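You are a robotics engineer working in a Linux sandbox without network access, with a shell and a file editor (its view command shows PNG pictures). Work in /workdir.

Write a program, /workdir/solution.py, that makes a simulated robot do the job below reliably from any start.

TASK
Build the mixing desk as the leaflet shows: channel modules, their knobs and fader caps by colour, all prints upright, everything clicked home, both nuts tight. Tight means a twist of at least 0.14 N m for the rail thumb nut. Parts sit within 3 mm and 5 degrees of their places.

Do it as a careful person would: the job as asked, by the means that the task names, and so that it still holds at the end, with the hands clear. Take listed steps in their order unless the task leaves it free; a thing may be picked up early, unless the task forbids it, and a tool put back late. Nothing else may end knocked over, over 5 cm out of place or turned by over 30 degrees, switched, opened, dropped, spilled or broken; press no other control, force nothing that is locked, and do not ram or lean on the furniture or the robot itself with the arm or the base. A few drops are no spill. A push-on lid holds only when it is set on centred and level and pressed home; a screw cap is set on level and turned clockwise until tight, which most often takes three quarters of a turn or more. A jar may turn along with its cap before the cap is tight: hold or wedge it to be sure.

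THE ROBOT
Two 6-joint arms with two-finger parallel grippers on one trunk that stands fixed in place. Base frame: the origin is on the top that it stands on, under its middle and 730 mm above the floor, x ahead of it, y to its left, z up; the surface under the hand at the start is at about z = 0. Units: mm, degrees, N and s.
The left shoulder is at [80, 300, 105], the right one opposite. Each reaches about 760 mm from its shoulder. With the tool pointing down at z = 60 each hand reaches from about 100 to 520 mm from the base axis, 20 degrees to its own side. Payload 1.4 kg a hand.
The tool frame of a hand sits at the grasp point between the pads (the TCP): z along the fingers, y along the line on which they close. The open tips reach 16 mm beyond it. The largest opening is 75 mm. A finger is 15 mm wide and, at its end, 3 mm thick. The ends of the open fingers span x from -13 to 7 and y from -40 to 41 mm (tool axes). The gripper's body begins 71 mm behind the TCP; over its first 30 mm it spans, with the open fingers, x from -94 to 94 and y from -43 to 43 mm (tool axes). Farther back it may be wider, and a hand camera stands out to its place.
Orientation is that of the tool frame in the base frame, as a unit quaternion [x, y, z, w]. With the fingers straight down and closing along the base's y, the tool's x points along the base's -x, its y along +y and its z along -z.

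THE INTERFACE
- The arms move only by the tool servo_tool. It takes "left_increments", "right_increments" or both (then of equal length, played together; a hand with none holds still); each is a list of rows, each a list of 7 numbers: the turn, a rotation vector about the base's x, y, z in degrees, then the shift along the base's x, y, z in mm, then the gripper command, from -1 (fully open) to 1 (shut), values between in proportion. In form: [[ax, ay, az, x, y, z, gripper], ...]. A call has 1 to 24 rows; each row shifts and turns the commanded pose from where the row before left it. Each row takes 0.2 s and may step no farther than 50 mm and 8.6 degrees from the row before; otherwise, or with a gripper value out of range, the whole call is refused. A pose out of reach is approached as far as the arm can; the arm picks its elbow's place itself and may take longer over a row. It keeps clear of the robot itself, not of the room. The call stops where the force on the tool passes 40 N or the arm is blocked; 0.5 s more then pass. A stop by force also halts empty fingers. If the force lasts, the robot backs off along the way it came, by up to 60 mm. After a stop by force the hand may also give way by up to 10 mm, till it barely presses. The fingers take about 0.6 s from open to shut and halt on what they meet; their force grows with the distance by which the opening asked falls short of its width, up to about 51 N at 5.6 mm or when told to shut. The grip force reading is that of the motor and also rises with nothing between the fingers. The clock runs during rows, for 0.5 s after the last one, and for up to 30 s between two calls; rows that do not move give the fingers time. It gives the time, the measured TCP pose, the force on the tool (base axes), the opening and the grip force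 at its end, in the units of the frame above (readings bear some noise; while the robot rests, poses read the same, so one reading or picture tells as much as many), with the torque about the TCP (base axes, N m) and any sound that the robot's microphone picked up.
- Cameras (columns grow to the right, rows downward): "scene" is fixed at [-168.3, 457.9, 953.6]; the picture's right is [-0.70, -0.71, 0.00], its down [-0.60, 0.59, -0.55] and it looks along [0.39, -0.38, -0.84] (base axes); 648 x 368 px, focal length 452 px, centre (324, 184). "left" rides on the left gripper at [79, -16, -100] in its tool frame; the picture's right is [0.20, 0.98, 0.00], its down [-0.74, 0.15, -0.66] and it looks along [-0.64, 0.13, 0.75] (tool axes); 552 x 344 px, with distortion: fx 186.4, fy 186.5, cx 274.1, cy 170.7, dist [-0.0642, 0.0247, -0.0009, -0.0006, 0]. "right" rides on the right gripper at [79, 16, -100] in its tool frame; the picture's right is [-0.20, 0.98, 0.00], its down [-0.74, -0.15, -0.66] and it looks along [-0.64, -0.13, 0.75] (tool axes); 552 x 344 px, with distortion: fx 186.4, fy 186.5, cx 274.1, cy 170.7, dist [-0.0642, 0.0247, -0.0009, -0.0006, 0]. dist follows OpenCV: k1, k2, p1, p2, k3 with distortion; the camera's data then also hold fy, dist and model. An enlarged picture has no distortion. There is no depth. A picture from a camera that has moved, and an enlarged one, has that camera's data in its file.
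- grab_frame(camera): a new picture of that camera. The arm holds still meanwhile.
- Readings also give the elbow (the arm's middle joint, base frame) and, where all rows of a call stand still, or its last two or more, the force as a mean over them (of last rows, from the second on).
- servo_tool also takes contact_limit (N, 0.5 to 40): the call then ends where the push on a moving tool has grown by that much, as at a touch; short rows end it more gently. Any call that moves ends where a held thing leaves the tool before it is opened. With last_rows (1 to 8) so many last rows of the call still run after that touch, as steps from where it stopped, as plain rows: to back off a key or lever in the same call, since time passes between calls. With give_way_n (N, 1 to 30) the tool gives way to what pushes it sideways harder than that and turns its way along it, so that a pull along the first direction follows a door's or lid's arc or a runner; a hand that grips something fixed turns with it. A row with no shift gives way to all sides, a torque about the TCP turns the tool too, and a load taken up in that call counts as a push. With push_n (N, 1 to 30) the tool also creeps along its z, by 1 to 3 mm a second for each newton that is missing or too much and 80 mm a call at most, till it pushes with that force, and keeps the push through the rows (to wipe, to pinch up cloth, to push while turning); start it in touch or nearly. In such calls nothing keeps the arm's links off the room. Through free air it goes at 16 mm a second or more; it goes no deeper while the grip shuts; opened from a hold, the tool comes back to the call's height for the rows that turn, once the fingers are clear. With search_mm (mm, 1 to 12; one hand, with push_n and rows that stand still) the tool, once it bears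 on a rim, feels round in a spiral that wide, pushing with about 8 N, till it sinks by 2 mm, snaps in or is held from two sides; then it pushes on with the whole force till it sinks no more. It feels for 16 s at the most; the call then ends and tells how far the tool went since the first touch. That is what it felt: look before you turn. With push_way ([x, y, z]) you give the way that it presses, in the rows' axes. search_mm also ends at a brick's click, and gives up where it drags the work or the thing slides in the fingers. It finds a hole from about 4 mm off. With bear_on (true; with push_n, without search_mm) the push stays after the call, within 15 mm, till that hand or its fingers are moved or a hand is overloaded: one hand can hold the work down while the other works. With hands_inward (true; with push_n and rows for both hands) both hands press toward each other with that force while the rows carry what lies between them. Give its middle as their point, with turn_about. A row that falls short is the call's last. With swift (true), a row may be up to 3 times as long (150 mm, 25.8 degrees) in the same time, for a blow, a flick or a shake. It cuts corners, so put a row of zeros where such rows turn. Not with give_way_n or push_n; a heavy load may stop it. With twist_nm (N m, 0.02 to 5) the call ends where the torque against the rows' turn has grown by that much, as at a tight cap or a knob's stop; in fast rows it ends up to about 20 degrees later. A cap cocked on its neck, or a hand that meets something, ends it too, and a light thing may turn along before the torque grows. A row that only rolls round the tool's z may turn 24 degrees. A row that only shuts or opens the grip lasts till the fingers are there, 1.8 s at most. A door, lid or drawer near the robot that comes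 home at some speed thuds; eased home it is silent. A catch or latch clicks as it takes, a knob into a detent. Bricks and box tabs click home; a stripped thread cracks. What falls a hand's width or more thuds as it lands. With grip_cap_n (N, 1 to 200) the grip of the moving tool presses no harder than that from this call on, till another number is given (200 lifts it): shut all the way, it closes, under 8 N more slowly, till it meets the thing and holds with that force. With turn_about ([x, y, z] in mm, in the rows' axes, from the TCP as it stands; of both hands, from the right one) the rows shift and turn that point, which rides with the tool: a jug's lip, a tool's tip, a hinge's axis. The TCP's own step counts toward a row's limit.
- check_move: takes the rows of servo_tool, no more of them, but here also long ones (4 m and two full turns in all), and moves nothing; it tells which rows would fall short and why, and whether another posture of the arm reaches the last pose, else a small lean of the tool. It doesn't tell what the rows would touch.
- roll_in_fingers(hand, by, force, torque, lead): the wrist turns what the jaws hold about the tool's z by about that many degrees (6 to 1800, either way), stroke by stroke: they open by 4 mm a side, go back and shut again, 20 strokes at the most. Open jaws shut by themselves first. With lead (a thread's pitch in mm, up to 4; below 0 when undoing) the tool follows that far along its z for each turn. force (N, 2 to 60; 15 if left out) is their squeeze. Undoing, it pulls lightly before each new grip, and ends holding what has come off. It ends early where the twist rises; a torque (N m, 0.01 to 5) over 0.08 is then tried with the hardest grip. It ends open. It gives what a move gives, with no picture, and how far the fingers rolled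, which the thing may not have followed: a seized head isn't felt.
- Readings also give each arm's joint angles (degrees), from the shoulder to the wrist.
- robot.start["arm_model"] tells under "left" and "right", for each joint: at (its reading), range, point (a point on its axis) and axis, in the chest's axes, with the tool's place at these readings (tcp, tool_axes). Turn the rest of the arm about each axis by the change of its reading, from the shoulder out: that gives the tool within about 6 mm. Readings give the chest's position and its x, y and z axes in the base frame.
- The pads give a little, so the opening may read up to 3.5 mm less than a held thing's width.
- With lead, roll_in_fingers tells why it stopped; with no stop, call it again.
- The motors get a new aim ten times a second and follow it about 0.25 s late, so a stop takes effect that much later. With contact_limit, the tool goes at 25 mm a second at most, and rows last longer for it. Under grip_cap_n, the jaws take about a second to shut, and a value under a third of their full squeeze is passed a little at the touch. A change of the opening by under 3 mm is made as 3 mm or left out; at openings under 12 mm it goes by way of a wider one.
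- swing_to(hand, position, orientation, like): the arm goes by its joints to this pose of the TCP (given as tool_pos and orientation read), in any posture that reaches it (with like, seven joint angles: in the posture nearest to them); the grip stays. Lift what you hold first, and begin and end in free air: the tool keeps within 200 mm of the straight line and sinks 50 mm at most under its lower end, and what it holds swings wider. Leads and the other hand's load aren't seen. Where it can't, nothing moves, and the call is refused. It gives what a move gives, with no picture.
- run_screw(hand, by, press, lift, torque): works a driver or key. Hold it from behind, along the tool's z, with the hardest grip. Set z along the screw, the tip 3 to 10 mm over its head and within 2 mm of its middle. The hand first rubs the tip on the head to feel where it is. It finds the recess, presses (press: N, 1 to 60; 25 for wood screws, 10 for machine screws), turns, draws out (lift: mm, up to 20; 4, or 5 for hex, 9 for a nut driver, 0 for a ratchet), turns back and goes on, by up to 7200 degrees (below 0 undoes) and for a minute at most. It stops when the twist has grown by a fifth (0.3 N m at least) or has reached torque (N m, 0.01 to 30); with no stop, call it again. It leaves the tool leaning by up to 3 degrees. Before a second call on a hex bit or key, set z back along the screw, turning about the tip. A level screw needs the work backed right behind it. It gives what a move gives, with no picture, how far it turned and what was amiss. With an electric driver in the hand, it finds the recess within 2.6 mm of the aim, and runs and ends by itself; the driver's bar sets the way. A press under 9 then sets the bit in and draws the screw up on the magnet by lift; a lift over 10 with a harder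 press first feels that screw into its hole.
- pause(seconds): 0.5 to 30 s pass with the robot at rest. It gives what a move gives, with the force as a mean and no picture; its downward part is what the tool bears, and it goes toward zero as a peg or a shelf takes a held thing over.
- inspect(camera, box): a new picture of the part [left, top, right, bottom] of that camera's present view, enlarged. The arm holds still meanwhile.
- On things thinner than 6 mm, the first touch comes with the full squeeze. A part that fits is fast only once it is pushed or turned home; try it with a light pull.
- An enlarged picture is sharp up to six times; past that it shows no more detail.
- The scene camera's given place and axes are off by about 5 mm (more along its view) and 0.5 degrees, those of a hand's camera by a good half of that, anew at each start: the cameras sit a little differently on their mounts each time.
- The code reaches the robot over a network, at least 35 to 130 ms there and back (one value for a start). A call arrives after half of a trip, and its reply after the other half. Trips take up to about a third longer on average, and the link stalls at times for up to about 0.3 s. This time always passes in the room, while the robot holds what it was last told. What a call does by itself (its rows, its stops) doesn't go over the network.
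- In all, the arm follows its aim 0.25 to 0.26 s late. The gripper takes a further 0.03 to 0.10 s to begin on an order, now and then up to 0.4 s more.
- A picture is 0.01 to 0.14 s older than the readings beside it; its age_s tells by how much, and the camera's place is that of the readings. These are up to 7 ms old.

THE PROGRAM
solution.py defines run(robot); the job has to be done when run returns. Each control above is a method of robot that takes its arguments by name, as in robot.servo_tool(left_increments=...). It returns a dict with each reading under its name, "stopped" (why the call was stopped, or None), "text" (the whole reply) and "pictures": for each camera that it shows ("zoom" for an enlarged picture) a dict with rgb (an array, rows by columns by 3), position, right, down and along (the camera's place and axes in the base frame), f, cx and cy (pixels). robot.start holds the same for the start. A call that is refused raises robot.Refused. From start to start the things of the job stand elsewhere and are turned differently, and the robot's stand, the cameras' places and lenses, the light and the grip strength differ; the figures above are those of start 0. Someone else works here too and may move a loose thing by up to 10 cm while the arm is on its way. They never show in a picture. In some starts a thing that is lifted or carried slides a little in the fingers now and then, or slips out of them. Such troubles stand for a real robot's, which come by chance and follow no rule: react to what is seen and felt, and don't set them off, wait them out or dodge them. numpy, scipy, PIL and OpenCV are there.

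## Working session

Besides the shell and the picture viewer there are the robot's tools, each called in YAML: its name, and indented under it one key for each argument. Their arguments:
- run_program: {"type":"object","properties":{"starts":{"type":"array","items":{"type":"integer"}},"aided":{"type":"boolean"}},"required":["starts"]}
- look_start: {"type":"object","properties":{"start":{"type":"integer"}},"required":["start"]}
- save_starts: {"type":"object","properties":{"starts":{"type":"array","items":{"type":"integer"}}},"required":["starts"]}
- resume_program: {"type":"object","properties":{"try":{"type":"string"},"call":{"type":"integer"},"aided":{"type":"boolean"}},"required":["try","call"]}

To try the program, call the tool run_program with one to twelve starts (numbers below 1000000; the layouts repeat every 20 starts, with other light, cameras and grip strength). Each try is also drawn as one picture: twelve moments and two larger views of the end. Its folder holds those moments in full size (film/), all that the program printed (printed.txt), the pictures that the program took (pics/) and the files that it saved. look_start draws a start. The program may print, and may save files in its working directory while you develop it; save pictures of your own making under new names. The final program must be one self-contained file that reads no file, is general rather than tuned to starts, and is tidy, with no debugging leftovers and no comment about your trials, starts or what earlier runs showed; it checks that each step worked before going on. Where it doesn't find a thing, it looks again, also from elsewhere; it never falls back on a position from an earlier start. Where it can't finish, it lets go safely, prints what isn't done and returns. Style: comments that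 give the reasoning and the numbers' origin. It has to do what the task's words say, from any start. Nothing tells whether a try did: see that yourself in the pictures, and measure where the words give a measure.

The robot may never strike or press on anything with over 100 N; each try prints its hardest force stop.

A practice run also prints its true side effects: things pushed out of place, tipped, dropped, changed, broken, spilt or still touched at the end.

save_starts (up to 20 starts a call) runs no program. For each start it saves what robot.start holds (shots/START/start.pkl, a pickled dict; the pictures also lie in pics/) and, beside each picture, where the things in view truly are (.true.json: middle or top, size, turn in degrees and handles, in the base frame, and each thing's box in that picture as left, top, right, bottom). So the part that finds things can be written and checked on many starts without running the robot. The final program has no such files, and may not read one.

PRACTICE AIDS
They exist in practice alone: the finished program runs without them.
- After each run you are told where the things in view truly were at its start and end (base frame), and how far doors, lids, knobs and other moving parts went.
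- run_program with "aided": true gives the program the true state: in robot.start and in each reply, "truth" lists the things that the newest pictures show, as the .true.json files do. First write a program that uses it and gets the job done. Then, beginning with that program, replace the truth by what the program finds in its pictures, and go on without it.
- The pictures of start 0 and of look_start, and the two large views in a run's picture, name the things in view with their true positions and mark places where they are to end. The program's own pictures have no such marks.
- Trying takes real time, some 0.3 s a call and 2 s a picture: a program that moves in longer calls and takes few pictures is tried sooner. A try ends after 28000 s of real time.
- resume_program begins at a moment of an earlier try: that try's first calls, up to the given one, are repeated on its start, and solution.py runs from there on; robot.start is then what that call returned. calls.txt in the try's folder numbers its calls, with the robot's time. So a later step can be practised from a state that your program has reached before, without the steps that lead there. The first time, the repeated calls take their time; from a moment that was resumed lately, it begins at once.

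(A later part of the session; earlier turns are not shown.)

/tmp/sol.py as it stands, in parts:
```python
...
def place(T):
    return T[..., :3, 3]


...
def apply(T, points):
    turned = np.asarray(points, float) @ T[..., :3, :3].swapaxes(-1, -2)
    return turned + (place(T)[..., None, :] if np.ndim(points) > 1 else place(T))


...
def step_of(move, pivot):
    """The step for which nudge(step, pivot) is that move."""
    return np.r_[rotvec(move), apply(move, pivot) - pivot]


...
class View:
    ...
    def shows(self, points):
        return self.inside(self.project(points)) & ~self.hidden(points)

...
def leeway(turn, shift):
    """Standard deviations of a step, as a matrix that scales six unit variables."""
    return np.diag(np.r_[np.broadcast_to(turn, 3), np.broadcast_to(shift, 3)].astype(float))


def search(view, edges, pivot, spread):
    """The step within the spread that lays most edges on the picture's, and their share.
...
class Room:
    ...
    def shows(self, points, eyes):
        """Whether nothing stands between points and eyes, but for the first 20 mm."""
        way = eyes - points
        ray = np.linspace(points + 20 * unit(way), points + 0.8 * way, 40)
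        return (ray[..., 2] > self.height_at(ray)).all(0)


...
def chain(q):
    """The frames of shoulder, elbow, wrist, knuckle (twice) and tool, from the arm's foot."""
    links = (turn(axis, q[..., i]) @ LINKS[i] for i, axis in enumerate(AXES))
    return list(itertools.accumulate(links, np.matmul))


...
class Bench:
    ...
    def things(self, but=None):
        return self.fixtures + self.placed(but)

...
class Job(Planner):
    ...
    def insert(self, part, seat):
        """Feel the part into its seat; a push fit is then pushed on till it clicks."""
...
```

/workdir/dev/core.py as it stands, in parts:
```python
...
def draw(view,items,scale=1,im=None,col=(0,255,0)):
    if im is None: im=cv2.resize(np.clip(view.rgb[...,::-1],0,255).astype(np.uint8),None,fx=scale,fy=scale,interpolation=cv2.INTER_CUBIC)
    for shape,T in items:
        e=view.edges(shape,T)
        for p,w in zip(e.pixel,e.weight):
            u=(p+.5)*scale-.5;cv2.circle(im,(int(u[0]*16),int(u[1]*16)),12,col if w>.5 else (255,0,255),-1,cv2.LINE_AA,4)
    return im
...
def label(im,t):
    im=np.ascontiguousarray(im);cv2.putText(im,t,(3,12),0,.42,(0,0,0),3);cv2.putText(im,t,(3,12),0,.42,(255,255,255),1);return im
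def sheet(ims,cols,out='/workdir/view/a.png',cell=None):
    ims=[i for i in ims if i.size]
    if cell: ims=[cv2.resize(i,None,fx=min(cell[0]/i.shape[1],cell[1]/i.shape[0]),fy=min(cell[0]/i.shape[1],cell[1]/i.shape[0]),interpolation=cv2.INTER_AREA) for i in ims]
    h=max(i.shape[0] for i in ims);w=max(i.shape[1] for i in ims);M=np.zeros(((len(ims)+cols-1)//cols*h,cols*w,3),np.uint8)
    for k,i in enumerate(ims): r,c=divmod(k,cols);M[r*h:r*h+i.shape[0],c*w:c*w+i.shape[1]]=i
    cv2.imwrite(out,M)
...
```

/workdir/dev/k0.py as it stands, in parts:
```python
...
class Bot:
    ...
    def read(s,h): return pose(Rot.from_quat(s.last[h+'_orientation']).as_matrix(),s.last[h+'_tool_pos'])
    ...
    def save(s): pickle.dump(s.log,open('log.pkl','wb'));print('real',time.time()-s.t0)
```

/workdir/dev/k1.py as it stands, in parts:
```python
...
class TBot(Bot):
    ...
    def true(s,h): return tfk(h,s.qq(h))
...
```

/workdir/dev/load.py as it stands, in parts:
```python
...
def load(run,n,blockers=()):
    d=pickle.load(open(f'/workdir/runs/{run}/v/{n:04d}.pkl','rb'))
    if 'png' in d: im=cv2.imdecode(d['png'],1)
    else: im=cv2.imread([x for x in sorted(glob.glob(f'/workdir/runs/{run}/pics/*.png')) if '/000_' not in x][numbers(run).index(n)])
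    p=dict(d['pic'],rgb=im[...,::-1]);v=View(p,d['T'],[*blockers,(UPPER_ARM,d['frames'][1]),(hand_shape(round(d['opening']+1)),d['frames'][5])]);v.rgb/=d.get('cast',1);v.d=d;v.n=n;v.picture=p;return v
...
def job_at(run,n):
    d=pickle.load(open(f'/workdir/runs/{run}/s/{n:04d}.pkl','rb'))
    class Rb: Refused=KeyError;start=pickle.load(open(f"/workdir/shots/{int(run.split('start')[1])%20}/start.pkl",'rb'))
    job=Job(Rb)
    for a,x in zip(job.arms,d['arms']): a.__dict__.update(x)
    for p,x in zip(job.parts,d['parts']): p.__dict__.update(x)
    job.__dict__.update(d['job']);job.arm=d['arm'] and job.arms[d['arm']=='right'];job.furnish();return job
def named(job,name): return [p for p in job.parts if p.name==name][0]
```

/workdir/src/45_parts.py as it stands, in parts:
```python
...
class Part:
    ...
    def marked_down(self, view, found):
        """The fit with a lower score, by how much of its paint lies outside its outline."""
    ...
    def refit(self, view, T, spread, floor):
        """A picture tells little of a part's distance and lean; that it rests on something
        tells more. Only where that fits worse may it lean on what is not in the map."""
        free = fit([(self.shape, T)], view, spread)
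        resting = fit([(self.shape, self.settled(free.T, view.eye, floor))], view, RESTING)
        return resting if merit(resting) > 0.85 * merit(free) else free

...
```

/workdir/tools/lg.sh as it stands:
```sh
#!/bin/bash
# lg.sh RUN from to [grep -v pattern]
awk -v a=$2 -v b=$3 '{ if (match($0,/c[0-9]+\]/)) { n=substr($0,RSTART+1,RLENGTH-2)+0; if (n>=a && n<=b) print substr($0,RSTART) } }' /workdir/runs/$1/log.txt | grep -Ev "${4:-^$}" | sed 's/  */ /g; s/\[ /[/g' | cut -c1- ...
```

```bash
cd /workdir; tools/lg.sh 026_start64 718 840 "load|slide" | head -70; cat dev/zs.py; cat dev/sh.py
```

```text
c718] press False -1.4:14 -2.4:21 -3.2:24 -3.9:25 -5.1:24 -6.8:25 -7.8:24 -10.0:28 -10.2:26 -10.7:27 -11.2:28 -11.8:30 -12.1:28 -12.4:30 -12.6:30 -13.
c720] desk 720 0.77 1927 [0.1 0. 0.4 0.8 4.4 -1.6]
c720] at [-0.9 0. 6.9] tilt [1.5 -1.7] feet F [2.34 -10.01 2.2 ]
c722] desk 722 0.78 1973 [0.2 0.1 0.2 -0. 3. 0.6]
c722] at [-0.7 0.3 8. ] tilt [2.2 -0.8] feet F [-0.37 -14.23 -3.7 ]
c724] desk 724 0.31 1915 [0. 0. 0. 0. 0. 0.]
c724] at [-0.9 6.2 8.6] tilt [1.5 0.5] feet F [0.69 -13.28 -2.8 ]
c726] desk 726 0.22 1884 [0. 0. 0. 0. 0. 0.]
c726] at [-0.9 5.9 9. ] tilt [1.7 0.3] feet F [-0.4 -11.43 -4.4 ]
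c728] desk 728 0.79 2001 [-0. -0.1 0. 0.5 4.9 1.9]
c728] at [-0.7 0.7 7.8] tilt [2. -0.6] feet F [3.5 -11.26 -6.9 ]
c730] desk 730 0.78 2041 [-0.1 0. -0. 0.2 1.4 -0.1]
c730] at [-1. 0.8 12.4] tilt [0.3 0.8] feet F [-0.88 -9.65 -6.5 ]
c732] desk 732 0.78 2061 [-0. -0. 0. 0.5 0.4 0.2]
c732] at [-0.8 0.9 13. ] tilt [0.3 -0.6] feet F [0.2 -11.3 -7.8]
c738] press False -1.0:2 -1.8:1 -4.1:3 -5.0:6 -5.1:8 side [-0.6 -2.1]
c739] desk 739 0.77 2093 [0. 0.1 -0.3 -1. -1.5 -1.9]
c739] at [-0.5 0.5 9.1] tilt [-2.1 -0.1] feet F [1.5 -0.03 8.4 ]
c746] press False -0.4:11 -0.9:14 side [0. -0.2]
c747] desk 747 0.77 2117 [0. 0. -0.3 -0.6 -1.2 -1. ]
c747] at [-0.5 0.6 10.4] tilt [-2.6 0.7] feet F [1.14 3.75 14.5 ]
c749] desk 749 0.77 2080 [0. -0. 0.2 1.3 2. 1.6]
c749] at [-0.7 0.6 10.5] tilt [-1. 0.2] feet F [0.34 -3.19 1.6 ]
c751] desk 751 0.78 2047 [0. -0. 0.2 0.6 0.7 0.8]
c751] at [-0.8 0.6 10.7] tilt [0.4 0.3] feet F [-3.25 -10.35 -5.2 ]
c753] desk 753 0.78 2053 [0. -0.1 0.1 0.2 0.1 0.4]
c753] at [-0.8 0.6 10.7] tilt [0.3 0.2] feet F [-0.14 -10.52 -5.6 ]
c755] desk 755 0.78 2072 [-0.1 -0. -0.1 0.6 1.3 0.1]
c755] at [-0.9 0.7 13.4] tilt [0.4 0.3] feet F [-1.78 -9.69 -6.7 ]
c757] desk 757 0.78 2086 [-0.1 -0. 0. 0.1 0.7 0.2]
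c757] at [-0.9 0.8 13.8] tilt [-0.1 0.2] feet F [-0.19 -11.52 -5.6 ]
c759] desk 759 0.78 2089 [-0. -0. -0.1 0.2 0.1 -0.1]
c759] at [-1. 0.9 14.3] tilt [-0.1 0.1] feet F [-2.24 -10.61 -6.1 ]
c761] desk 761 0.78 2089 [-0. -0. -0. 0. 0. -0.1]
c761] at [-0.9 0.9 14.4] tilt [-0.1 0.2] feet F [-1.17 -9.76 -3.9 ]
c763] desk 763 0.78 2092 [-0. 0.1 0.1 -0. 0.1 -0.3]
c763] at [-0.8 0.9 14.6] tilt [-0. 0.4] feet F [-3.17 -9.95 -5.6 ]
c769] press False -1.4:2 -3.1:4 -3.5:5 -3.9:8 side [-0.8 -1.1]
c770] desk 770 0.77 2117 [0. 0. -0.2 -1. -0.6 -1.8]
c770] at [-0.6 0.7 11.7] tilt [-1.9 -0.1] feet F [-0.58 -0.43 8.5 ]
c778] press False -0.4:11 -0.8:12 -1.0:14 side [-0.3 -0.4]
c779] desk 779 0.77 2157 [0.1 0.1 -0.3 -0.8 -1.5 -0.8]
c779] at [-0.4 0.7 10.9] tilt [-3.5 0.3] feet F [-1.86 1.22 14.2 ]
c781] desk 781 0.78 2101 [0. -0.1 0.1 1.6 1.5 1.5]
c781] at [-0.9 0.8 10.6] tilt [-1.7 -0.1] feet F [-3.39 -4.75 1.6 ]
c783] desk 783 0.78 2057 [0. -0. 0.1 0. 0.4 0.3]
c783] at [-0.8 0.7 10.6] tilt [0. 0.5] feet F [-1.82 -6.49 -0.8 ]
c785] desk 785 0.78 2041 [0. -0.1 0. 0.3 0.4 0.5]
c785] at [-0.9 0.7 10.7] tilt [0.7 0.3] feet F [-2.04 -8.2 -3.8 ]
c787] desk 787 0.78 2035 [-0. -0.1 -0.2 1.2 1. 0.2]
c787] at [-0.9 0.7 11.2] tilt [0.7 0.3] feet F [-3.78 -11.98 -7.1 ]
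c789] desk 789 0.79 2047 [-0.1 0. -0.1 0.9 1.1 0.2]
c789] at [-0.9 0.9 12.9] tilt [0.6 0.1] feet F [-5.83 -10.87 -6.7 ]
c791] desk 791 0.78 2060 [-0.1 0. -0.3 1. 1.1 -0.1]
c791] at [-0.8 0.9 13.5] tilt [0.2 0.4] feet F [-6.6 -9.2 -5.8]
c793] desk 793 0.78 2069 [-0. 0. -0. 0.2 0. 0. ]
c793] at [-0.9 0.9 13.5] tilt [0.1 0.5] feet F [-3.51 -8.96 -4.3 ]
c795] desk 795 0.78 2083 [-0. -0. -0.1 0.3 -0.1 0.2]
c795] at [-1. 1. 13.7] tilt [-0. 0.3] feet F [-6.89 -9.41 -6.5 ]
c801] press False -1.5:3 -2.8:3 -3.9:6 -4.2:7 side [-0.3 -0.1]
c802] desk 802 0.77 2105 [0.1 0. -0.1 -0.6 -0.1 -1.9]
c802] at [-0.6 0.8 10.8] tilt [-1.5 0.3] feet F [-3.13 0.66 7.2 ]
c811] press False -0.4:9 -0.7:12 -1.0:12 -1.5:14 side [-1. -1.4]
c812] desk 812 0.76 2150 [0.1 0. -0.4 -1.2 -1.9 -1.1]
c812] at [-0.6 0.4 10.2] tilt [-3.2 0.3] feet F [-3.75 3.24 13.9 ]
c813] PRINT red knob: it does not go in
c814] PUT red knob lean 18 at [-252.8 -59.6 -42. ] tilt 16.0
c818] press False -0.3:4 -0.6:5 side [-0.3 -0.3]
c824] snapshot 824 red knob
c824] SURVEY 1 red knob [-255.6 -59. -31.2]
"""zs.py RUN n n ..: crops about the fingertips"""
import sys;sys.path.insert(0,'/workdir/dev')
from load import *
run=sys.argv[1];ims=[]
for n in sys.argv[2:]:
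    v=load(run,int(n));u=(v.project(apply(v.d['frames'][5],(0,0,14)))*3).astype(int);im=draw(v,[],3);r=int(3*32*v.focal[0]/135)
    im=cv2.copyMakeBorder(im,r,r,r,r,0)[u[1]:u[1]+2*r,u[0]:u[0]+2*r];ims.append(label(cv2.resize(im,(300,300),interpolation=cv2.INTER_AREA),n))
sheet(ims,5)
"""sh.py RUN n n n ... : sheet of the pictures"""
import sys;sys.path.insert(0,'/workdir/dev')
from load import *
run=sys.argv[1];N=numbers(run);ns=[min(N,key=lambda x:abs(x-int(a))) for a in sys.argv[2:]]
ims=[label(draw(load(run,n),[]),str(n)) for n in ns]
sheet(ims,3 if len(ims)>4 else 2,cell=(460,287) if len(ims)>4 else None)
```

```bash
cd /workdir/dev; python zs.py 026_start64 696 702 720 722 724 726; cd ..; ls -la view/a.png
```

```text
-rw-r--r-- 1 agent agent 594466 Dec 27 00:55 view/a.png
```

View /workdir/view/a.png

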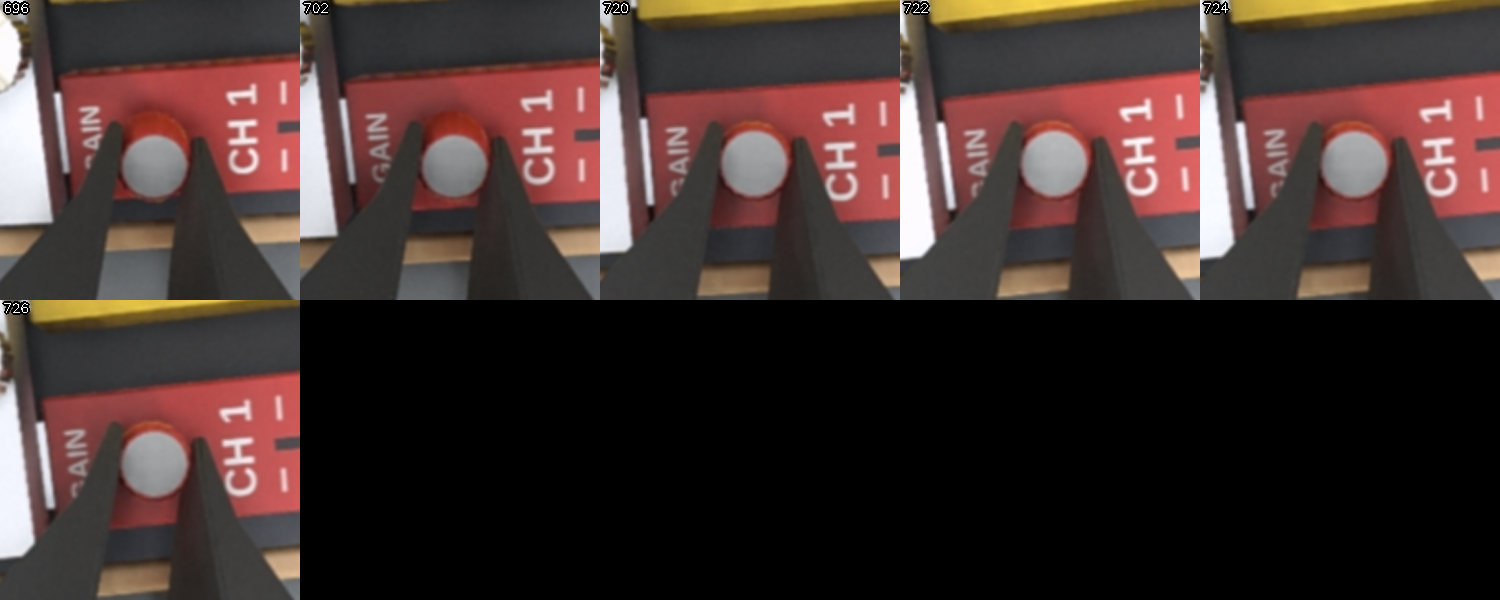

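```bash
cd /workdir; cat > tools/seats.py <<'E'
"""seats.py RUNPREFIX [kinds]: one line per seating"""
import sys,glob,re
kinds=sys.argv[2:] 
from collections import defaultdict
out=defaultdict(list)
for d in sorted(glob.glob(f'/workdir/runs/{sys.argv[1]}*')):
    cur=None
    for l in open(d+'/log.txt'):
        m=re.search(r'c(\d+)\] SEAT (.*) lean (\d+)',l)
        if m:
            name=m[2];kind=name.split()[-1] if name.split()[0] not in('master','phones') else name.split()[0]
            cur=dict(s=d.split('start')[1],c=m[1],name=name,lean=int(m[3]),n=0,end='?',last='');out[kind].append(cur);continue
        if cur is None: continue
        if '  press' in l: cur['n']+=1;cur['last']=l.split('press')[1].strip()
        if 'HOME' in l or 'PRINT' in l:
            cur['end']='ok' if 'HOME' in l else 'FAIL';cur=None
for k,v in out.items():
    if kinds and k not in kinds: continue
    print(k,' '.join(f"{x['s']}{x['name'][0]}:{x['lean']}°{x['n']}{'' if x['end']=='ok' else 'X@'+x['c']}" for x in v))
E
python tools/seats.py 026
cat > dev/stiff.py <<'E'
import sys;sys.path.insert(0,'/workdir/dev')
from load import *
R=[]
for d in sorted(glob.glob('/workdir/runs/026*')):
    f=open(d+'/trail.pkl','rb');job=job_at(os.path.basename(d),int(sorted(os.listdir(d+'/s'))[0][:4]))
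    while True:
        try: e=pickle.load(f)
        except EOFError: break
        _,n,name,a0,aim,q,F,Tq,op=e
        arm=job.arms[name=='right'];Rm=arm.stand[:3,:3].T
        F,Tq=Rm@F,Rm@Tq;fr=chain(q);tcp=place(fr[5])
        tau=[ (G[:3,:3]@ax)@(np.cross(tcp-place(G),F)/1000+Tq) for G,ax in zip([HERE]+fr,AXES)]
        R.append(np.r_[aim-q,tau,F,op])
R=np.array(R);np.save('/workdir/dev/stiff.npy',R)
big=R[:,14]>8
for j in range(6):
    for sel,nm in((big,'pressed'),(abs(R[:,14])<3,'free')):
        x,y=R[sel,6+j],R[sel,j];A=np.c_[x,np.ones(len(x))]
        w=np.ones(len(x))
        for _ in range(10):
            c=np.linalg.lstsq(A*w[:,None],y*w,rcond=None)[0];r=y-A@c;w=1/np.sqrt(1+(r/(1.5*np.median(abs(r))+1e-6))**2)
        print(j,nm,len(x),'deg/Nm %.3f off %.3f'%tuple(c),'mad %.3f'%np.median(abs(r)),'tau sd %.2f'%x.std(),'dq sd %.2f'%y.std())
E
python dev/stiff.py
```

```text
module 62r:10°2 62y:10°2 62g:19°2 62b:30°2 63r:1°2 63y:11°2 63g:19°4 63b:30°2 64r:1°2 64y:0°2 64g:10°2 64b:10°2 65r:0°2 65y:0°2 65g:0°2 65b:10°2 67r:1°2 67y:0°2 67g:0°2 67b:0°2 68r:0°2 68y:10°2 68g:20°2 68b:30°2 69r:0°2 69y:1°2 69g:1°2 69b:0°2 70r:10°4 70y:20°2 70g:0°3 70b:30°2 72r:1°2 72y:0°2 72g:1°2 72b:0°2 75r:1°2 75y:10°2 75g:20°2 75b:28°2 76r:1°2 76y:11°2 76g:20°2 76b:30°2 79r:0°2 79y:10°2 79g:10°2 79b:20°4
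rail 62r:20°1 63r:20°1 64r:10°1 65r:10°1 67r:10°1 68r:10°1 69r:1°1 70r:9°1 72r:9°1 75r:10°1 76r:10°1 79r:10°1
nut 62l:20°1 62r:9°1 63l:19°1 63r:11°1 64l:30°1 64r:19°3 65l:30°1 65r:10°1 67l:20°1 67r:20°1 68l:21°1 68r:11°2 69l:10°1 69r:10°1 70l:11°1 70r:9°1 72l:20°1 72r:11°1 75l:21°1 75r:10°1 76l:10°1 76r:11°1 79l:11°1 79r:1°1
knob 62r:56°4X@572 62r:39°2 62y:10°2 62g:10°2 62b:0°2 63r:10°8 63y:9°9X@655 63y:9°17X@811 63y:19°16X@1095 63y:10°16X@1290 64r:20°16X@626 64r:0°16X@835 64r:0°16X@1063 64r:10°16X@1362 65r:20°6 65y:19°4X@593 65g:0°2 65b:1°2 67r:0°2 67y:19°14X@480 68r:10°8 68y:1°4 68g:1°2 68b:1°2 69r:2°2 69y:20°2X@663 69y:0°2 69g:1°2 69b:0°2 70r:0°2 70y:0°3 70g:1°2 70b:0°2 72r:10°2 72y:20°4X@518 72g:0°2 72b:9°2 75r:10°4 75y:0°2 75g:1°2 75b:0°3 76r:60°2X@847 76r:0°8 76y:10°2 76g:1°2 76b:0°2 79r:10°2 79y:0°2 79g:31°4
cap 62r:2°2 62y:60°1 62g:1°16 62b:20°2 65r:1°1 65y:9°1 65g:1°2 65b:11°1 68r:1°4 68y:12°2 68g:21°2 68b:18°1 69r:1°4 69y:10°1 69g:2°1 69b:2°1 70r:2°1 70y:7°2X@852 72r:1°16X@645 72r:2°16X@766 72r:1°1 72y:3°1 72g:1°2 72b:1°14 75r:2°16X@693 75r:1°2 75y:11°1 75g:9°2 75b:20°2 76r:2°1 76y:12°2 76g:15°2 76b:18°2 79r:2°10 79y:60°1 79g:39°2 79b:2°1
battery 62b:30°7 65b:11°5 68b:20°2 69b:2°6 72b:30°5 75b:40°9 76b:34°0X@1225 76b:20°3 79b:10°6
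meter 62m:10°2 65m:10°2 68m:0°2 69m:30°3 72m:10°2 75m:0°16X@1221 75m:9°16X@1379 75m:10°16X@1530 76m:0°2 79m:0°4
master 62m:1°2 65m:1°2 68m:0°2 69m:1°2 72m:8°2 76m:1°4 79m:1°2
phones 62p:1°2 65p:0°3 68p:0°2 69p:0°2 72p:0°2 76p:0°2 79p:0°2
aerial 62a:31°2 65a:39°2 68a:27°2 69a:44°16X@1143 69a:50°2X@1365 72a:54°2 76a:32°11X@1400 76a:60°3X@1624 79a:19°2
0 pressed 1557 deg/Nm -0.155 off 0.016 mad 0.089 tau sd 1.54 dq sd 0.29
0 free 7509 deg/Nm -0.035 off 0.005 mad 0.096 tau sd 0.31 dq sd 0.17
1 pressed 1557 deg/Nm -0.160 off -0.207 mad 0.184 tau sd 2.94 dq sd 0.56
1 free 7509 deg/Nm -0.080 off -0.029 mad 0.183 tau sd 0.35 dq sd 0.30
2 pressed 1557 deg/Nm -0.089 off 0.333 mad 0.275 tau sd 1.65 dq sd 0.44
2 free 7509 deg/Nm -0.057 off 0.031 mad 0.262 tau sd 0.44 dq sd 0.47
3 pressed 1557 deg/Nm -1.969 off -0.771 mad 0.574 tau sd 0.48 dq sd 1.78
3 free 7509 deg/Nm 0.029 off -0.020 mad 0.240 tau sd 0.31 dq sd 0.61
4 pressed 1557 deg/Nm -4.040 off 0.265 mad 0.384 tau sd 0.98 dq sd 4.08
4 free 7509 deg/Nm -0.255 off -0.011 mad 0.159 tau sd 0.13 dq sd 0.50
5 pressed 1557 deg/Nm -4.299 off 0.076 mad 0.262 tau sd 0.15 dq sd 0.80
5 free 7509 deg/Nm -0.819 off 0.034 mad 0.188 tau sd 0.06 dq sd 0.40
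```

```bash
cd /workdir; tools/lg.sh 026_start72 636 690 "desk|slide" | head -50; cat dev/core.py | tail -40; python - <<'E'
import json,glob
f=sorted(glob.glob('/workdir/shots/0/pics/*scene*.true.json'))[0]
print(json.dumps(json.load(open(f)))[:900])
E
```

```text
c637] study red fader cap 637 True [-138.1 133.7 -31.1] tilt 0.9 ev [130. 81. 77. 81.]
c637] choose red fader cap left cost 2.3 lean 1 w 15.6 hold [0. -0. 20.] 0
c639] study red fader cap 639 True [-138.5 133.8 -30. ] tilt 1.0 ev [190. 125. 116. 124.]
c645] load 645 0.81 97 open 15.4 [0.6 1.4 0.7 0.3 -0. 1.4]
c645] SEAT red fader cap lean 1 q [-24. -1. 112. 66. 2. -24.]
c647] load 647 0.74 96 open 15.4 [0.5 -2.3 -0.2 -0.1 -0.5 0.6]
c647] at [0.3 -1.7 21.2] tilt [0.2 -3.9] feet [4.3 -1.7 -3.7 -1.8] F [-1.19 -0.71 -0.3 ]
c649] load 649 0.69 96 open 15.4 [0.2 -3.8 0. -0. -0.5 0.1]
c649] at [0.2 -0.4 14.3] tilt [0.5 -2.1] feet [4.2 -0.4 -3.8 -0.4] F [0.42 -1.39 0.3 ]
c651] load 651 0.78 83 open 15.4 [-0. 0. 0. 0. 0. 0.]
c651] at [3.7 2. 5.2] tilt [2.1 5.4] feet [7.7 2.1 -0.3 1.9] F [-1.59 -0.52 -1.1 ]
c653] load 653 0.66 108 open 15.4 [-1.5 -0.1 -3.2 -0.2 0.5 -0.1]
c653] at [-0.8 2.9 11.9] tilt [1.9 1.1] feet [3.2 3.1 -4.8 2.6] F [0.6 -0.09 0.1 ]
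c655] load 655 0.69 98 open 15.4 [-1.1 0.2 -0.3 -0.3 0.2 0.7]
c655] at [1. -0.1 11.6] tilt [-0. -0.1] feet [5. -0.3 -3. 0.1] F [-0.41 0.8 0.5 ]
c659] press False -3.0:0 -5.3:5 -5.7:9 side [-1.1 0.3]
c660] load 660 0.65 103 open 15.4 [-1.4 0.3 -1.1 -0.6 0.3 0.8]
c660] at [-1.2 -0.8 2.6] tilt [-0.2 0.2] feet [2.8 -0.8 -5.2 -0.9] F [1.3 -0.38 9.2 ]
c661] press False -0.9:19 side [-0.5 -0.2]
c663] load 663 0.69 106 open 15.4 [-0.5 1.9 -2.5 -0.4 0.6 0.7]
c663] at [0.7 -1.9 17.4] tilt [-1.3 1.8] feet [4.7 -1.7 -3.3 -2. ] F [-0.29 -0.6 -0.9 ]
c665] load 665 0.67 106 open 15.4 [-1.4 0.8 -0.9 -0.5 0.3 0.9]
c665] at [0.9 0.1 11.9] tilt [0.6 -0.7] feet [4.9 0. -3.1 0.2] F [0.31 -0.7 0.6 ]
c669] press False -3.2:0 -5.3:2 -6.2:10 side [-0.5 -0.1]
c670] load 670 0.69 108 open 15.4 [-0.3 0.3 -0.1 -0.5 0.1 0.8]
c670] at [-1.1 0.9 2.2] tilt [-0.6 -0.6] feet [2.9 0.8 -5.1 1. ] F [1.09 1.01 10. ]
c671] press False -0.9:20 side [-0.7 0.2]
c673] load 673 0.71 103 open 15.4 [-1.4 1.3 -0.9 -0.5 0.3 0.8]
c673] at [0.3 -0. 17. ] tilt [0.2 0.4] feet [4.3 -0. -3.7 0. ] F [-1.09 -0.71 -2. ]
c675] load 675 0.70 106 open 15.4 [-0.1 0.8 -0.4 -0.5 0.2 0.9]
c675] at [-0.4 0.7 12.9] tilt [-0.9 -0.6] feet [3.6 0.7 -4.4 0.8] F [1.4 -0.18 -0.2 ]
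c677] load 677 0.65 102 open 15.4 [-1.2 0.6 -0.4 -0.3 0.2 0.5]
c677] at [1. -0.1 12.3] tilt [0.7 -0.6] feet [5. -0.2 -3. -0.1] F [-1.01 0.89 -0.8 ]
c681] press False -2.5:1 -5.1:4 -5.9:10 side [-0.3 -0.4]
c682] load 682 0.70 95 open 15.4 [-0.8 1.3 -1. -0.6 0.3 1. ]
c682] at [0.1 0.3 2.1] tilt [0. 0.6] feet [4.1 0.3 -3.9 0.2] F [0.79 0.51 9.9 ]
c683] press False -0.5:19 side [-0.4 -0. ]
c685] load 685 0.71 105 open 15.4 [-1.6 1.4 -1.8 -0.7 0.4 1.2]
c685] at [0.4 0. 16. ] tilt [0.7 0.8] feet [4.4 0.1 -3.6 -0.1] F [0.7 -0.39 -1. ]
c687] load 687 0.70 103 open 15.4 [-1.6 0.4 -1.3 -0.5 0.4 0.8]
c687] at [-0.4 1.1 13.2] tilt [0.4 -0.9] feet [3.6 1.1 -4.4 1.1] F [0.31 -0.5 0.7 ]
c689] load 689 0.73 92 open 15.4 [-1.3 0. -0.2 -0.6 0.3 0.8]
c689] at [1.6 -0.4 13. ] tilt [-0.1 -0.7] feet [5.6 -0.5 -2.4 -0.4] F [-1. -0.31 0. ]
    return im
def crop(im,view,shape,T,scale,pad=15,size=None):
    uv=view.project(apply(T,shape.corners))*scale;a=np.maximum(uv.min(0)-pad,0).astype(int);b=np.minimum(uv.max(0)+pad,im.shape[1::-1]).astype(int)
    return im[a[1]:b[1],a[0]:b[0]]
def label(im,t):
    im=np.ascontiguousarray(im);cv2.putText(im,t,(3,12),0,.42,(0,0,0),3);cv2.putText(im,t,(3,12),0,.42,(255,255,255),1);return im
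def sheet(ims,cols,out='/workdir/view/a.png',cell=None):
    ims=[i for i in ims if i.size]
    if cell: ims=[cv2.resize(i,None,fx=min(cell[0]/i.shape[1],cell[1]/i.shape[0]),fy=min(cell[0]/i.shape[1],cell[1]/i.shape[0]),interpolation=cv2.INTER_AREA) for i in ims]
    h=max(i.shape[0] for i in ims);w=max(i.shape[1] for i in ims);M=np.zeros(((len(ims)+cols-1)//cols*h,cols*w,3),np.uint8)
    for k,i in enumerate(ims): r,c=divmod(k,cols);M[r*h:r*h+i.shape[0],c*w:c*w+i.shape[1]]=i
    cv2.imwrite(out,M)
def truth(s):
    out={}
    for f in glob.glob(f'/workdir/shots/{s%20}/pics/*.true.json'):
        for t in json.load(open(f))['things']: out[(t['name'],tuple(t['centre']))]=t
    return list(out.values())
def desk_true(s):
    b=[t for t in truth(s) if t['name']=='blue channel module'][0]['centre'];return at(b[0]-51,b[1]-261,48)
def pfit(build,P,keys,sets,spread,iters=4,reach=(4,3,2,2),quiet=False):
    """sets: list of [view, T]; fits params and poses"""
    from scipy.spatial import cKDTree
    P=dict(P)
    for it in range(iters):
        S=build(P);dS=[build({**P,k:P[k]+1e-3}) for k in keys];H=np.eye(len(keys))*.05;g=np.zeros(len(keys));sc=[]
        for st in sets:
            v=st[0];f=fit([(S,st[1])],v,spread,rough=it==0);sc.append(f.score)
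            e=v.edges(S,f.T)
            if len(e.pixel)<3: continue
            o,c=nearest_edges(v,e,reach[min(it,len(reach)-1)]);loc=apply(inv(f.T),e.points)
            idx=cKDTree(S.points+S.soft[:,None]*S.out).query(loc)[1]
            B=np.stack([dot(((d.points+d.soft[:,None]*d.out-S.points-S.soft[:,None]*S.out)[idx]*1e3)@f.T[:3,:3].T,e.gain) if len(d.points)==len(S.points) else 0*o for d in dS],1)
            A=slopes(e,apply(f.T,S.centre))@spread;r=o;W=e.weight*c/(1+(o/1.5)**2)
            K=np.linalg.solve((A.T*W)@A+np.eye(6)*2,(A.T*W)@np.c_[B,r]);M=np.c_[B,r];N=(M.T*W)@M-((A.T*W)@M).T@K
            H+=N[:-1,:-1];g+=N[:-1,-1];st[1]=f.T
        d=np.linalg.solve(H,g)
        for k,x in zip(keys,d):P[k]+=float(np.clip(x,-1,1))
    sd=np.sqrt(np.diag(np.linalg.inv(H)))
    if not quiet: print(' '.join(f'{k}={P[k]:.2f}({s:.2f})' for k,s in zip(keys,sd)));print('scores',np.array(sc))
    return P
{"time_s": 0.0, "things": [{"name": "module clamp rail", "centre": [138.0, -37.0, 10.0], "size": [196.0, 18.0, 20.0], "yaw": -60.0, "tilt": 0, "foot_top_z": [0.0, 20.0], "box": [369, 165, 394, 237]}, {"name": "red channel module", "centre": [429.0, 346.0, 34.0], "size": [34.0, 142.0, 43.0], "yaw": -90.0, "tilt": 0, "foot_top_z": [12.0, 55.0], "box": [158, 199, 204, 244]}, {"name": "red channel knob", "centre": [289.0, -183.0, 19.0], "size": [18.0, 18.0, 17.0], "yaw": 35.0, "tilt": 0, "foot_top_z": [10.0, 27.0], "box": [372, 126, 379, 135]}, {"name": "green channel module", "centre": [429.0, 407.0, 34.0], "size": [34.0, 142.0, 43.0], "yaw": -90.0, "tilt": 0, "foot_top_z": [12.0, 55.0], "box": [136, 213, 182, 262]}, {"name": "yellow channel module", "centre": [429.0, 224.0, 34.0], "size": [34.0, 142.0, 43.0], "yaw": -90.0, "tilt": 0, "foot_top_z": [12.0, 55.0], "box": [215, 173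, 224, 181]}
```

```bash
cd /workdir; tools/lg.sh 026_start75 1212 1262 "slide" | cut -c1-120 | head -42; cat > tools/slides.py <<'E'
import sys,glob,re
n=ok=ok2=0
for d in sorted(glob.glob(f'/workdir/runs/{sys.argv[1]}*')):
    L=open(d+'/log.txt').read().splitlines()
    for i,l in enumerate(L):
        if '  slide' in l:
            n+=1;z=min(float(x.split(',')[2]) for x in l.split(']')[-1].split())
            ok+=z<-1.2
            nx=[x for x in L[i+1:i+8] if '  press' in x]
            ok2+=bool(nx) and ('True' in nx[0] or (len(nx)>1 and 'True' in nx[1]))
print(n,ok,ok2)
E
python tools/slides.py 026
```

```text
c1215] study meter 1215 True [103.7 -209.2 -14.1] tilt 0.1 ev [585. 222. 222. 283.]
c1221] load 1221 0.88 564 open 37.2 [0.2 -0.4 0. 0.5 -0.3 -0.4]
c1221] SEAT meter lean 0 q [11. 27. 83. 68. -0. 101.]
c1223] load 1223 0.89 564 open 37.2 [0.2 -0.5 -0. 0.4 -0.3 -0.4]
c1223] desk 1223 0.09 261 [0. 0. 0. 0. 0. 0.]
c1223] at [-1.5 -2. 21.9] tilt [-0.2 -0. ] feet [-15.5 -2. 12.5 -2. ] F [0.52 0.69 -1.5 ]
c1225] load 1225 0.90 564 open 37.2 [0.2 -0.5 -0. 0.5 -0.2 -0.4]
c1225] desk 1225 0.15 280 [0. 0. 0. 0. 0. 0.]
c1225] at [-0.2 -0.1 16.9] tilt [-0.1 0. ] feet [-14.2 -0.1 13.8 -0.1] F [-0.09 0.2 0.4 ]
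c1227] load 1227 0.89 564 open 37.2 [0.2 -0.5 -0. 0.4 -0.2 -0.4]
c1227] desk 1227 0.15 278 [0. 0. 0. 0. 0. 0.]
c1227] at [0.2 0. 13.6] tilt [-0.1 0.1] feet [-13.8 -0. 14.2 0. ] F [0.12 0.6 0.3 ]
c1229] press False -0.4:7 side [-0.1 0.1]
c1230] load 1230 0.91 564 open 37.2 [0.4 -0.6 -0. 0.3 -0.3 -0.3]
c1230] desk 1230 0.15 267 [0. 0. 0. 0. 0. 0.]
c1230] at [-0.7 0.1 9.5] tilt [-0.2 0.2] feet [-14.8 0. 13.2 0.1] F [2.28 -0.76 7.4 ]
c1237] press False -0.6:10 -0.9:14 side [-0.4 0.2]
c1238] load 1238 0.89 564 open 37.2 [-0.1 0.1 0.1 -0.1 0. 0.1]
c1238] desk 1238 0.15 272 [0. 0. 0. 0. 0. 0.]
c1238] at [0.3 1.3 9.5] tilt [0.7 -0.3] feet [-13.6 1.5 14.4 1.3] F [0.73 -2.42 13.8 ]
c1240] load 1240 0.88 564 open 37.2 [-0.1 0.1 0. -0.1 -0. 0.2]
c1240] desk 1240 0.14 284 [0. 0. 0. 0. 0. 0.]
c1240] at [0.6 2.6 15.3] tilt [0.8 -0.1] feet [-13.4 2.8 14.6 2.6] F [-1.23 -0.97 -1.7 ]
c1242] load 1242 0.89 564 open 37.2 [-0.1 0.1 0. -0.1 -0. 0.3]
c1242] desk 1242 0.13 285 [0. 0. 0. 0. 0. 0.]
c1242] at [0.6 0.1 15. ] tilt [0.2 -0. ] feet [-13.4 0.2 14.6 0.1] F [0.41 0.39 -0.3 ]
c1244] press False -0.4:7 side [-0.1 0.1]
c1245] load 1245 0.89 564 open 37.2 [-0.1 0.1 0. -0.1 -0.1 0.2]
c1245] desk 1245 0.14 262 [0. 0. 0. 0. 0. 0.]
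c1245] at [-0.4 -1. 10.5] tilt [-0.3 0. ] feet [-14.4 -1.1 13.6 -1.1] F [1.55 -1.74 6.7 ]
c1253] press False -0.7:13 -1.1:12 -1.3:15 side [-0.8 0.4]
c1254] load 1254 0.89 564 open 37.2 [0. -0. 0. -0.1 -0. 0.2]
c1254] desk 1254 0.12 271 [0. 0. 0. 0. 0. 0.]
c1254] at [0.7 0.8 9.2] tilt [0.7 -0.5] feet [-13.2 0.9 14.8 1. ] F [0.45 -1.81 15.4 ]
c1256] load 1256 0.89 564 open 37.2 [-0.1 -0. -0. -0.3 -0. 0.3]
c1256] desk 1256 0.15 269 [0. 0. 0. 0. 0. 0.]
c1256] at [-0.2 -0.4 14.8] tilt [-0. 0.] feet [-14.2 -0.5 13.8 -0.4] F [-1.7 -0.15 -1.5 ]
c1259] press False -0.3:5 -0.7:9 side [-0.2 -0.1]
c1260] load 1260 0.89 564 open 37.2 [-0.1 0. -0. -0.2 -0. 0.3]
c1260] desk 1260 0.12 279 [0. 0. 0. 0. 0. 0.]
c1260] at [-0.4 -0.4 10.4] tilt [-0. 0.1] feet [-14.4 -0.5 13.6 -0.4] F [-0.03 -0.9 8.7 ]
91 13 16
```

```bash
cd /workdir; grep -H "PRINT" runs/026_start*/log.txt | sed 's/runs.026_start//; s/.log.txt//; s/  */ /g; s/PRINT//' | grep -v "does not go in" | cut -c1-110
```

```text
62:[ 365 c145]  red module: it is no longer where it was
62:[ 1679 c635]  red knob: it is not to be seen between the fingers
62:[ 2559 c1156]  The desk is built.
63:[ 2289 c788]  yellow knob: the right arm cannot reach
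63:[ 2845 c1074]  yellow knob: it is no longer where it was
63:[ 3517 c1513]  SKIP yellow knob
63:[ 3518 c1513]  TIME CAP
64:[ 959 c320]  rail: it is no longer where it was
64:[ 1455 c472]  right nut: it is no longer where it was
64:[ 3470 c1560]  TIME CAP
65:[ 1765 c649]  yellow knob: the right arm cannot reach
65:[ 2225 c914]  meter: it is no longer where it was
65:[ 2422 c1048]  The desk is built.
67:[ 871 c333]  right nut: the right arm was stopped: stopped in row 4 (right hand): the held thing left the t
67:[ 1955 c706]  yellow knob: the right arm cannot reach
67:[ 2375 c955]  yellow knob: it is not to be found
67:[ 2828 c1223]  yellow knob: it is not to be found
67:[ 3233 c1493]  yellow knob: it is not to be found
67:[ 3405 c1624]  TIME CAP
68:[ 3046 c1262]  The desk is built.
69:[ 1230 c349]  blue module: it is no longer where it was
69:[ 2291 c700]  yellow knob: the left arm was stopped: stopped in row 2 (left hand): the force on the tool pa
69:[ 3289 c1331]  aerial: its place stays unclear
69:[ 3402 c1410]  aerial: it is not to be seen between the fingers
69:[ 3420 c1423]  TIME CAP
70:[ 2259 c888]  yellow fader cap: the left arm cannot reach
70:[ 2677 c1090]  yellow fader cap: it is not to be found
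70:[ 3004 c1265]  yellow fader cap: it is not to be found
70:[ 3272 c1427]  yellow fader cap: it is not to be found
70:[ 3406 c1506]  TIME CAP
72:[ 1607 c572]  yellow knob: the right arm cannot reach
72:[ 2161 c906]  yellow fader cap: it is no longer where it was
72:[ 2766 c1285]  The desk is built.
75:[ 585 c169]  red module: it is no longer where it was
75:[ 643 c202]  yellow module: it is no longer where it was
75:[ 699 c237]  green module: it is no longer where it was
75:[ 2027 c679]  red fader cap: it is no longer where it was
75:[ 3568 c1670]  TIME CAP
76:[ 961 c381]  green module: it is no longer where it was
76:[ 1118 c456]  rail: the right arm was stopped: stopped in row 5 (right hand): the held thing left the tool;
76:[ 2305 c883]  red knob: it is not to be seen between the fingers
76:[ 2830 c1226]  battery: the right arm was stopped: stopped in row 13 (right hand): the held thing left the 
76:[ 3321 c1573]  aerial: the right arm was stopped: stopped in row 2 (right hand): the force on the tool pass
76:[ 3446 c1678]  aerial: it is not to be seen between the fingers
76:[ 3467 c1693]  TIME CAP
79:[ 404 c162]  yellow module: the left arm was stopped: stopped in row 4 (left hand): the held thing left the
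79:[ 1685 c641]  blue knob: it is no longer where it was
79:[ 1701 c651]  blue knob: it is no longer where it was
79:[ 1715 c661]  blue knob: it is no longer where it was
79:[ 1756 c682]  blue knob: it is not to be seen between the fingers
79:[ 1784 c699]  blue knob: the right arm was stopped: stopped in row 5 (right hand): the force on the tool pa
79:[ 1786 c701]  SKIP blue knob
79:[ 2050 c851]  green fader cap: its place stays unclear
79:[ 2088 c869]  green fader cap: its place stays unclear
79:[ 2166 c910]  blue fader cap: no hand can get at it
79:[ 2631 c1184]  The desk is built.
```

```bash
cd /workdir; for x in "62 139 147" "75 163 171" "64 312 321" "64 464 473" "65 906 916" "72 898 908" "79 628 665"; do set -- $x; echo "== $1"; tools/lg.sh 026_start$1 $2 $3 "desk|slide|snapshot" | cut -c1-120; done; cd dev; python - <<'E'
from load import *
ims=[]
for s,n in ((62,145),(75,169),(64,320),(64,472),(65,914),(72,906),(79,641),(75,679),(69,349)):
    run=f'026_start{s}';ims.append(label(draw(load(run,n),[]),f'{s} {n}'))
sheet(ims,3,cell=(400,250))
E
```

```text
== 62
c139] study master knob 139 True [-56.2 -300.7 -28.7] tilt 0.9 ev [92. 4.]
c141] study aerial 141 True [23.8 -320.6 23. ] tilt 0.4 ev [215. -10.]
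c142] choose red module left cost 0.3 lean 10 w 34.6 hold [-2.1 0. 21.8] 10
c145] study red module 145 False [41.7 323.6 -14.9] tilt 0.5 ev [739. 306. 307. 250.]
c145] PRINT red module: it is no longer where it was
== 75
c163] study meter 163 True [104.6 -209.7 -14.2] tilt 0.7 ev [306. 111. 111. 145.]
c164] choose red module left cost 0.0 lean 0 w 34.6 hold [-0. 0. 22.] 0
c167] study red module 167 True [33.5 322.8 -15.2] tilt 1.3 ev [960. 539. 477. 478.]
c167] choose red module left cost 0.0 lean 1 w 34.6 hold [0. 0. 22.] 0
c169] study red module 169 False [33.5 322.8 -15.2] tilt 1.3 ev [960. 539. 477. 478.]
c169] PRINT red module: it is no longer where it was
== 64
c315] SURVEY 1 rail [-154.7 540.9 -35. ]
c317] study rail 317 True [-157.6 530.9 -37.6] tilt 0.2 ev [224. 163.]
c318] study rail 318 True [-157.7 530.7 -36.9] tilt 0.8 ev [473. 291.]
c318] choose rail left cost 0.6 lean 10 w 18 hold [-0. 2.8 25.8] 10
c320] study rail 320 False [-157.7 530.7 -36.9] tilt 0.8 ev [473. 291.]
c320] PRINT rail: it is no longer where it was
== 64
c464] wind True T 0.34 F [0.2 -0.5 3.6] open 19.6
c468] HOME left nut True
c469] choose right nut right cost 1.1 lean 20 w 21.8 hold [-4. 1.1 20.5] 20
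c472] study right nut 472 False [59.1 -262.3 -28.1] tilt 0.6 ev [90. 46.]
c472] PRINT right nut: it is no longer where it was
== 65
c906] heard: snap
c906] press True -1.7:17 -5.4:22 side [-0.1 0.2]
c910] HOME battery True
c911] choose meter right cost 0.4 lean 10 w 38 hold [0. -2.1 23.8] 10
c914] study meter 914 False [103.2 -206.7 -14.2] tilt 0.4 ev [291. 103. 103. 134.]
c914] PRINT meter: it is no longer where it was
== 72
c898] heard: snap
c898] press True -2.0:2 -5.0:1 -8.0:1 -10.0:8 side [-0.1 0.8]
c902] HOME red fader cap True
c903] choose yellow fader cap left cost 10.6 lean 20 w 23.6 hold [-0. 13.6 13. ] 70
c906] study yellow fader cap 906 False [-183.6 400.6 -40.5] tilt 90.3 ev [95. 65. 61. 59.]
c906] PRINT yellow fader cap: it is no longer where it was
== 79
c632] press False -2.0:2 -4.1:2 -6.7:2 -7.0:5 -7.9:7 side [0.1 -0.6]
c633] load 633 0.92 124 open 16.0 [0.3 -0.7 0.4 0.7 0.1 -0.4]
c633] at [0.8 0.2 7.9] tilt [-0.4 -1.2] feet F [0.31 1. 7.3 ]
c634] heard: snap
c634] press True -1.8:10 side [1.1 -0.4]
c638] HOME green knob False
c639] choose blue knob right cost 14.8 lean 24 w 17.0 hold [8.4 14.5 11.1] 80
c641] study blue knob 641 False [-182.1 -272.8 -36.6] tilt 89.0 ev [50. 3.]
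c641] PRINT blue knob: it is no longer where it was
c644] SURVEY 1 blue knob [-182.1 -272.8 -36.6]
c647] study blue knob 647 True [-183.2 -275.3 -39. ] tilt 92.0 ev [37. 26.]
c649] study blue knob 649 True [-182.9 -273.3 -38.8] tilt 91.6 ev [75. 40.]
c649] choose blue knob right cost 15.2 lean 15 w 17.0 hold [3.1 11.6 8.2] 90
c651] study blue knob 651 False [-182.9 -273.3 -38.8] tilt 91.6 ev [75. 40.]
c651] PRINT blue knob: it is no longer where it was
c654] SURVEY 1 blue knob [-182.9 -273.3 -38.8]
c657] study blue knob 657 True [-185.3 -277.6 -33.8] tilt 87.8 ev [51. 7.]
c659] study blue knob 659 True [-183. -274.2 -38.9] tilt 91.3 ev [95. 13.]
c659] choose blue knob right cost 17.2 lean 15 w 17.0 hold [3.1 11.6 8.2] 90
c661] study blue knob 661 False [-183. -274.2 -38.9] tilt 91.3 ev [95. 13.]
c661] PRINT blue knob: it is no longer where it was
c664] SURVEY 1 blue knob [-183. -274.2 -38.9]
```

View /workdir/view/a.png

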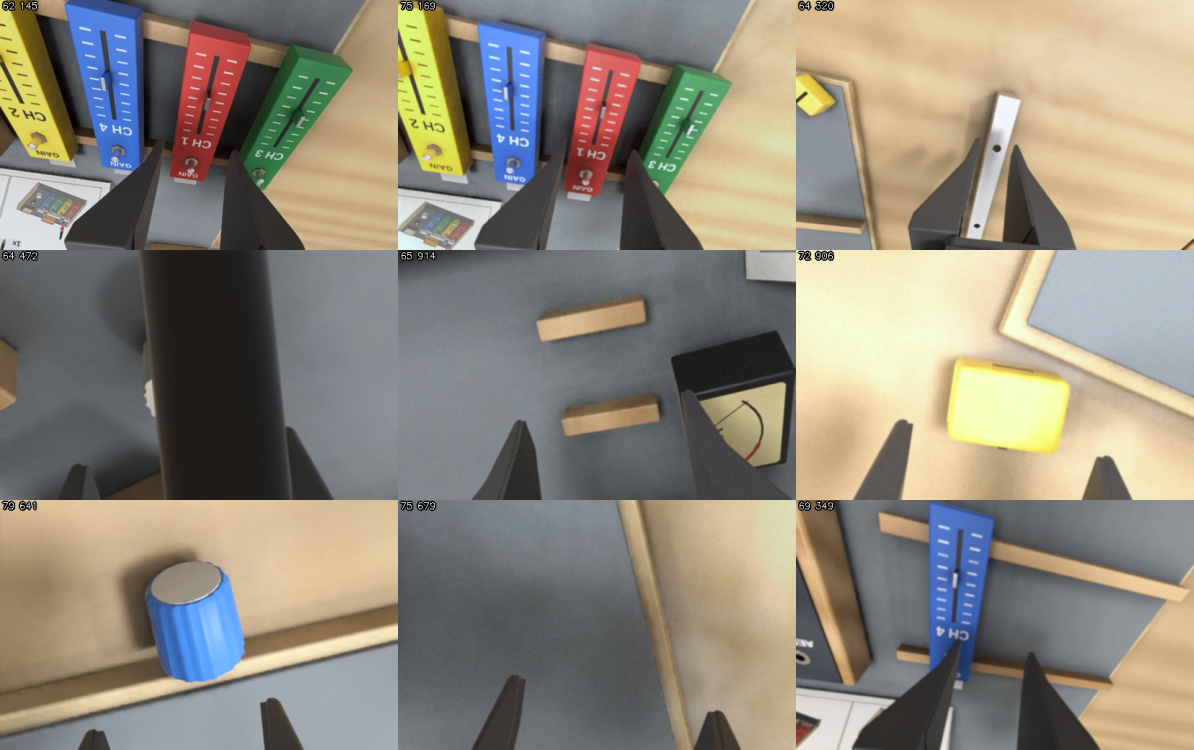

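```bash
cd /workdir/dev; cat > gone.py <<'E'
from load import *
r1=lambda x:np.round(x,1)
for s,n,name in ((62,145,'red module'),(64,320,'rail'),(72,906,'yellow fader cap'),(79,641,'blue knob'),(69,349,'blue module'),(76,381,'green module'),(75,202,'yellow module')):
    run=f'026_start{s}';sn=max(int(f[:4]) for f in os.listdir(f'/workdir/runs/{run}/s') if int(f[:4])<n)
    job=job_at(run,sn);p=named(job,name)
    if p.T is None: print(s,'none');continue
    v=load(run,n,job.things(but=p));print(s,name,'doubt',r1(np.sqrt(np.diag(p.doubt))))
    for nm,sp in(('narrow',np.linalg.cholesky(p.doubt+DRIFT**2)),('wide',leeway(3,6))):
        free=fit([(p.shape,p.T)],v,sp);f=p.refit(v,p.T,sp,job.floor);m=p.marked_down(v,f)
        pts=apply(f.T,p.skin)
        print('  ',nm,f'free {free.score:.2f} refit {f.score:.2f} {f.length:.0f} marked {m.score:.2f} shown {v.shows(pts[pts[:,2]>pts[:,2].mean()]).mean():.2f}',r1(step_of(f.T@inv(p.T),p.middle)))
E
python gone.py
```

```text
62 red module doubt [0.3 0.2 0.2 0.4 0.5 0.5]
   narrow free 0.68 refit 0.68 801 marked 0.58 shown 1.00 [-0.2  0.3  0.8  1.8 -0.2 -0.2]
   wide free 0.83 refit 0.82 801 marked 0.82 shown 1.00 [-0.2  0.4  0.7 -4.5 -0.3 -0.7]
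64 none
72 yellow fader cap doubt [0.4 0.5 0.3 0.4 0.  0.8]
   narrow free 0.28 refit 0.28 92 marked 0.28 shown 1.00 [ 0.2  0.4  0.2  2.7 -2.5  0.6]
   wide free 0.75 refit 0.75 116 marked 0.75 shown 1.00 [-1.  -0.2  0.6 -4.4 -4.2  1.1]
79 blue knob doubt [4.3 1.1 0.3 0.9 0.8 2. ]
   narrow free 0.61 refit 0.61 136 marked 0.61 shown 1.00 [ 0.4  0.5 -0.2 -1.4 -1.  -0.9]
   wide free 0.73 refit 0.73 136 marked 0.73 shown 1.00 [ 1.4  0.9 -0.  -2.5 -1.7  1. ]
69 blue module doubt [0.3 0.2 0.1 0.2 0.1 0.4]
   narrow free 0.11 refit 0.11 813 marked 0.11 shown 1.00 [ 0.   0.1  0.2  2.  -1.4  0.5]
   wide free 0.30 refit 0.30 760 marked 0.30 shown 0.92 [ -2.3   2.3   0.6  -7.4 -12.6   0.7]
76 green module doubt [0.4 0.2 0.2 0.3 0.4 0.6]
   narrow free 0.63 refit 0.62 790 marked 0.61 shown 1.00 [ 0.6  0.3 -0.  -1.1  0.4 -1. ]
   wide free 0.74 refit 0.74 790 marked 0.74 shown 1.00 [ 0.5 -0.7 -0.1  5.3  0.3 -0.4]
75 yellow module doubt [0.4 0.3 0.1 0.3 0.1 0.7]
   narrow free 0.62 refit 0.62 801 marked 0.62 shown 1.00 [ 0.6 -0.1 -0.1 -2.7 -1.7  0.4]
   wide free 0.78 refit 0.78 801 marked 0.78 shown 1.00 [ 0.7 -0.1  0.1  3.8 -1.6  0.6]
```

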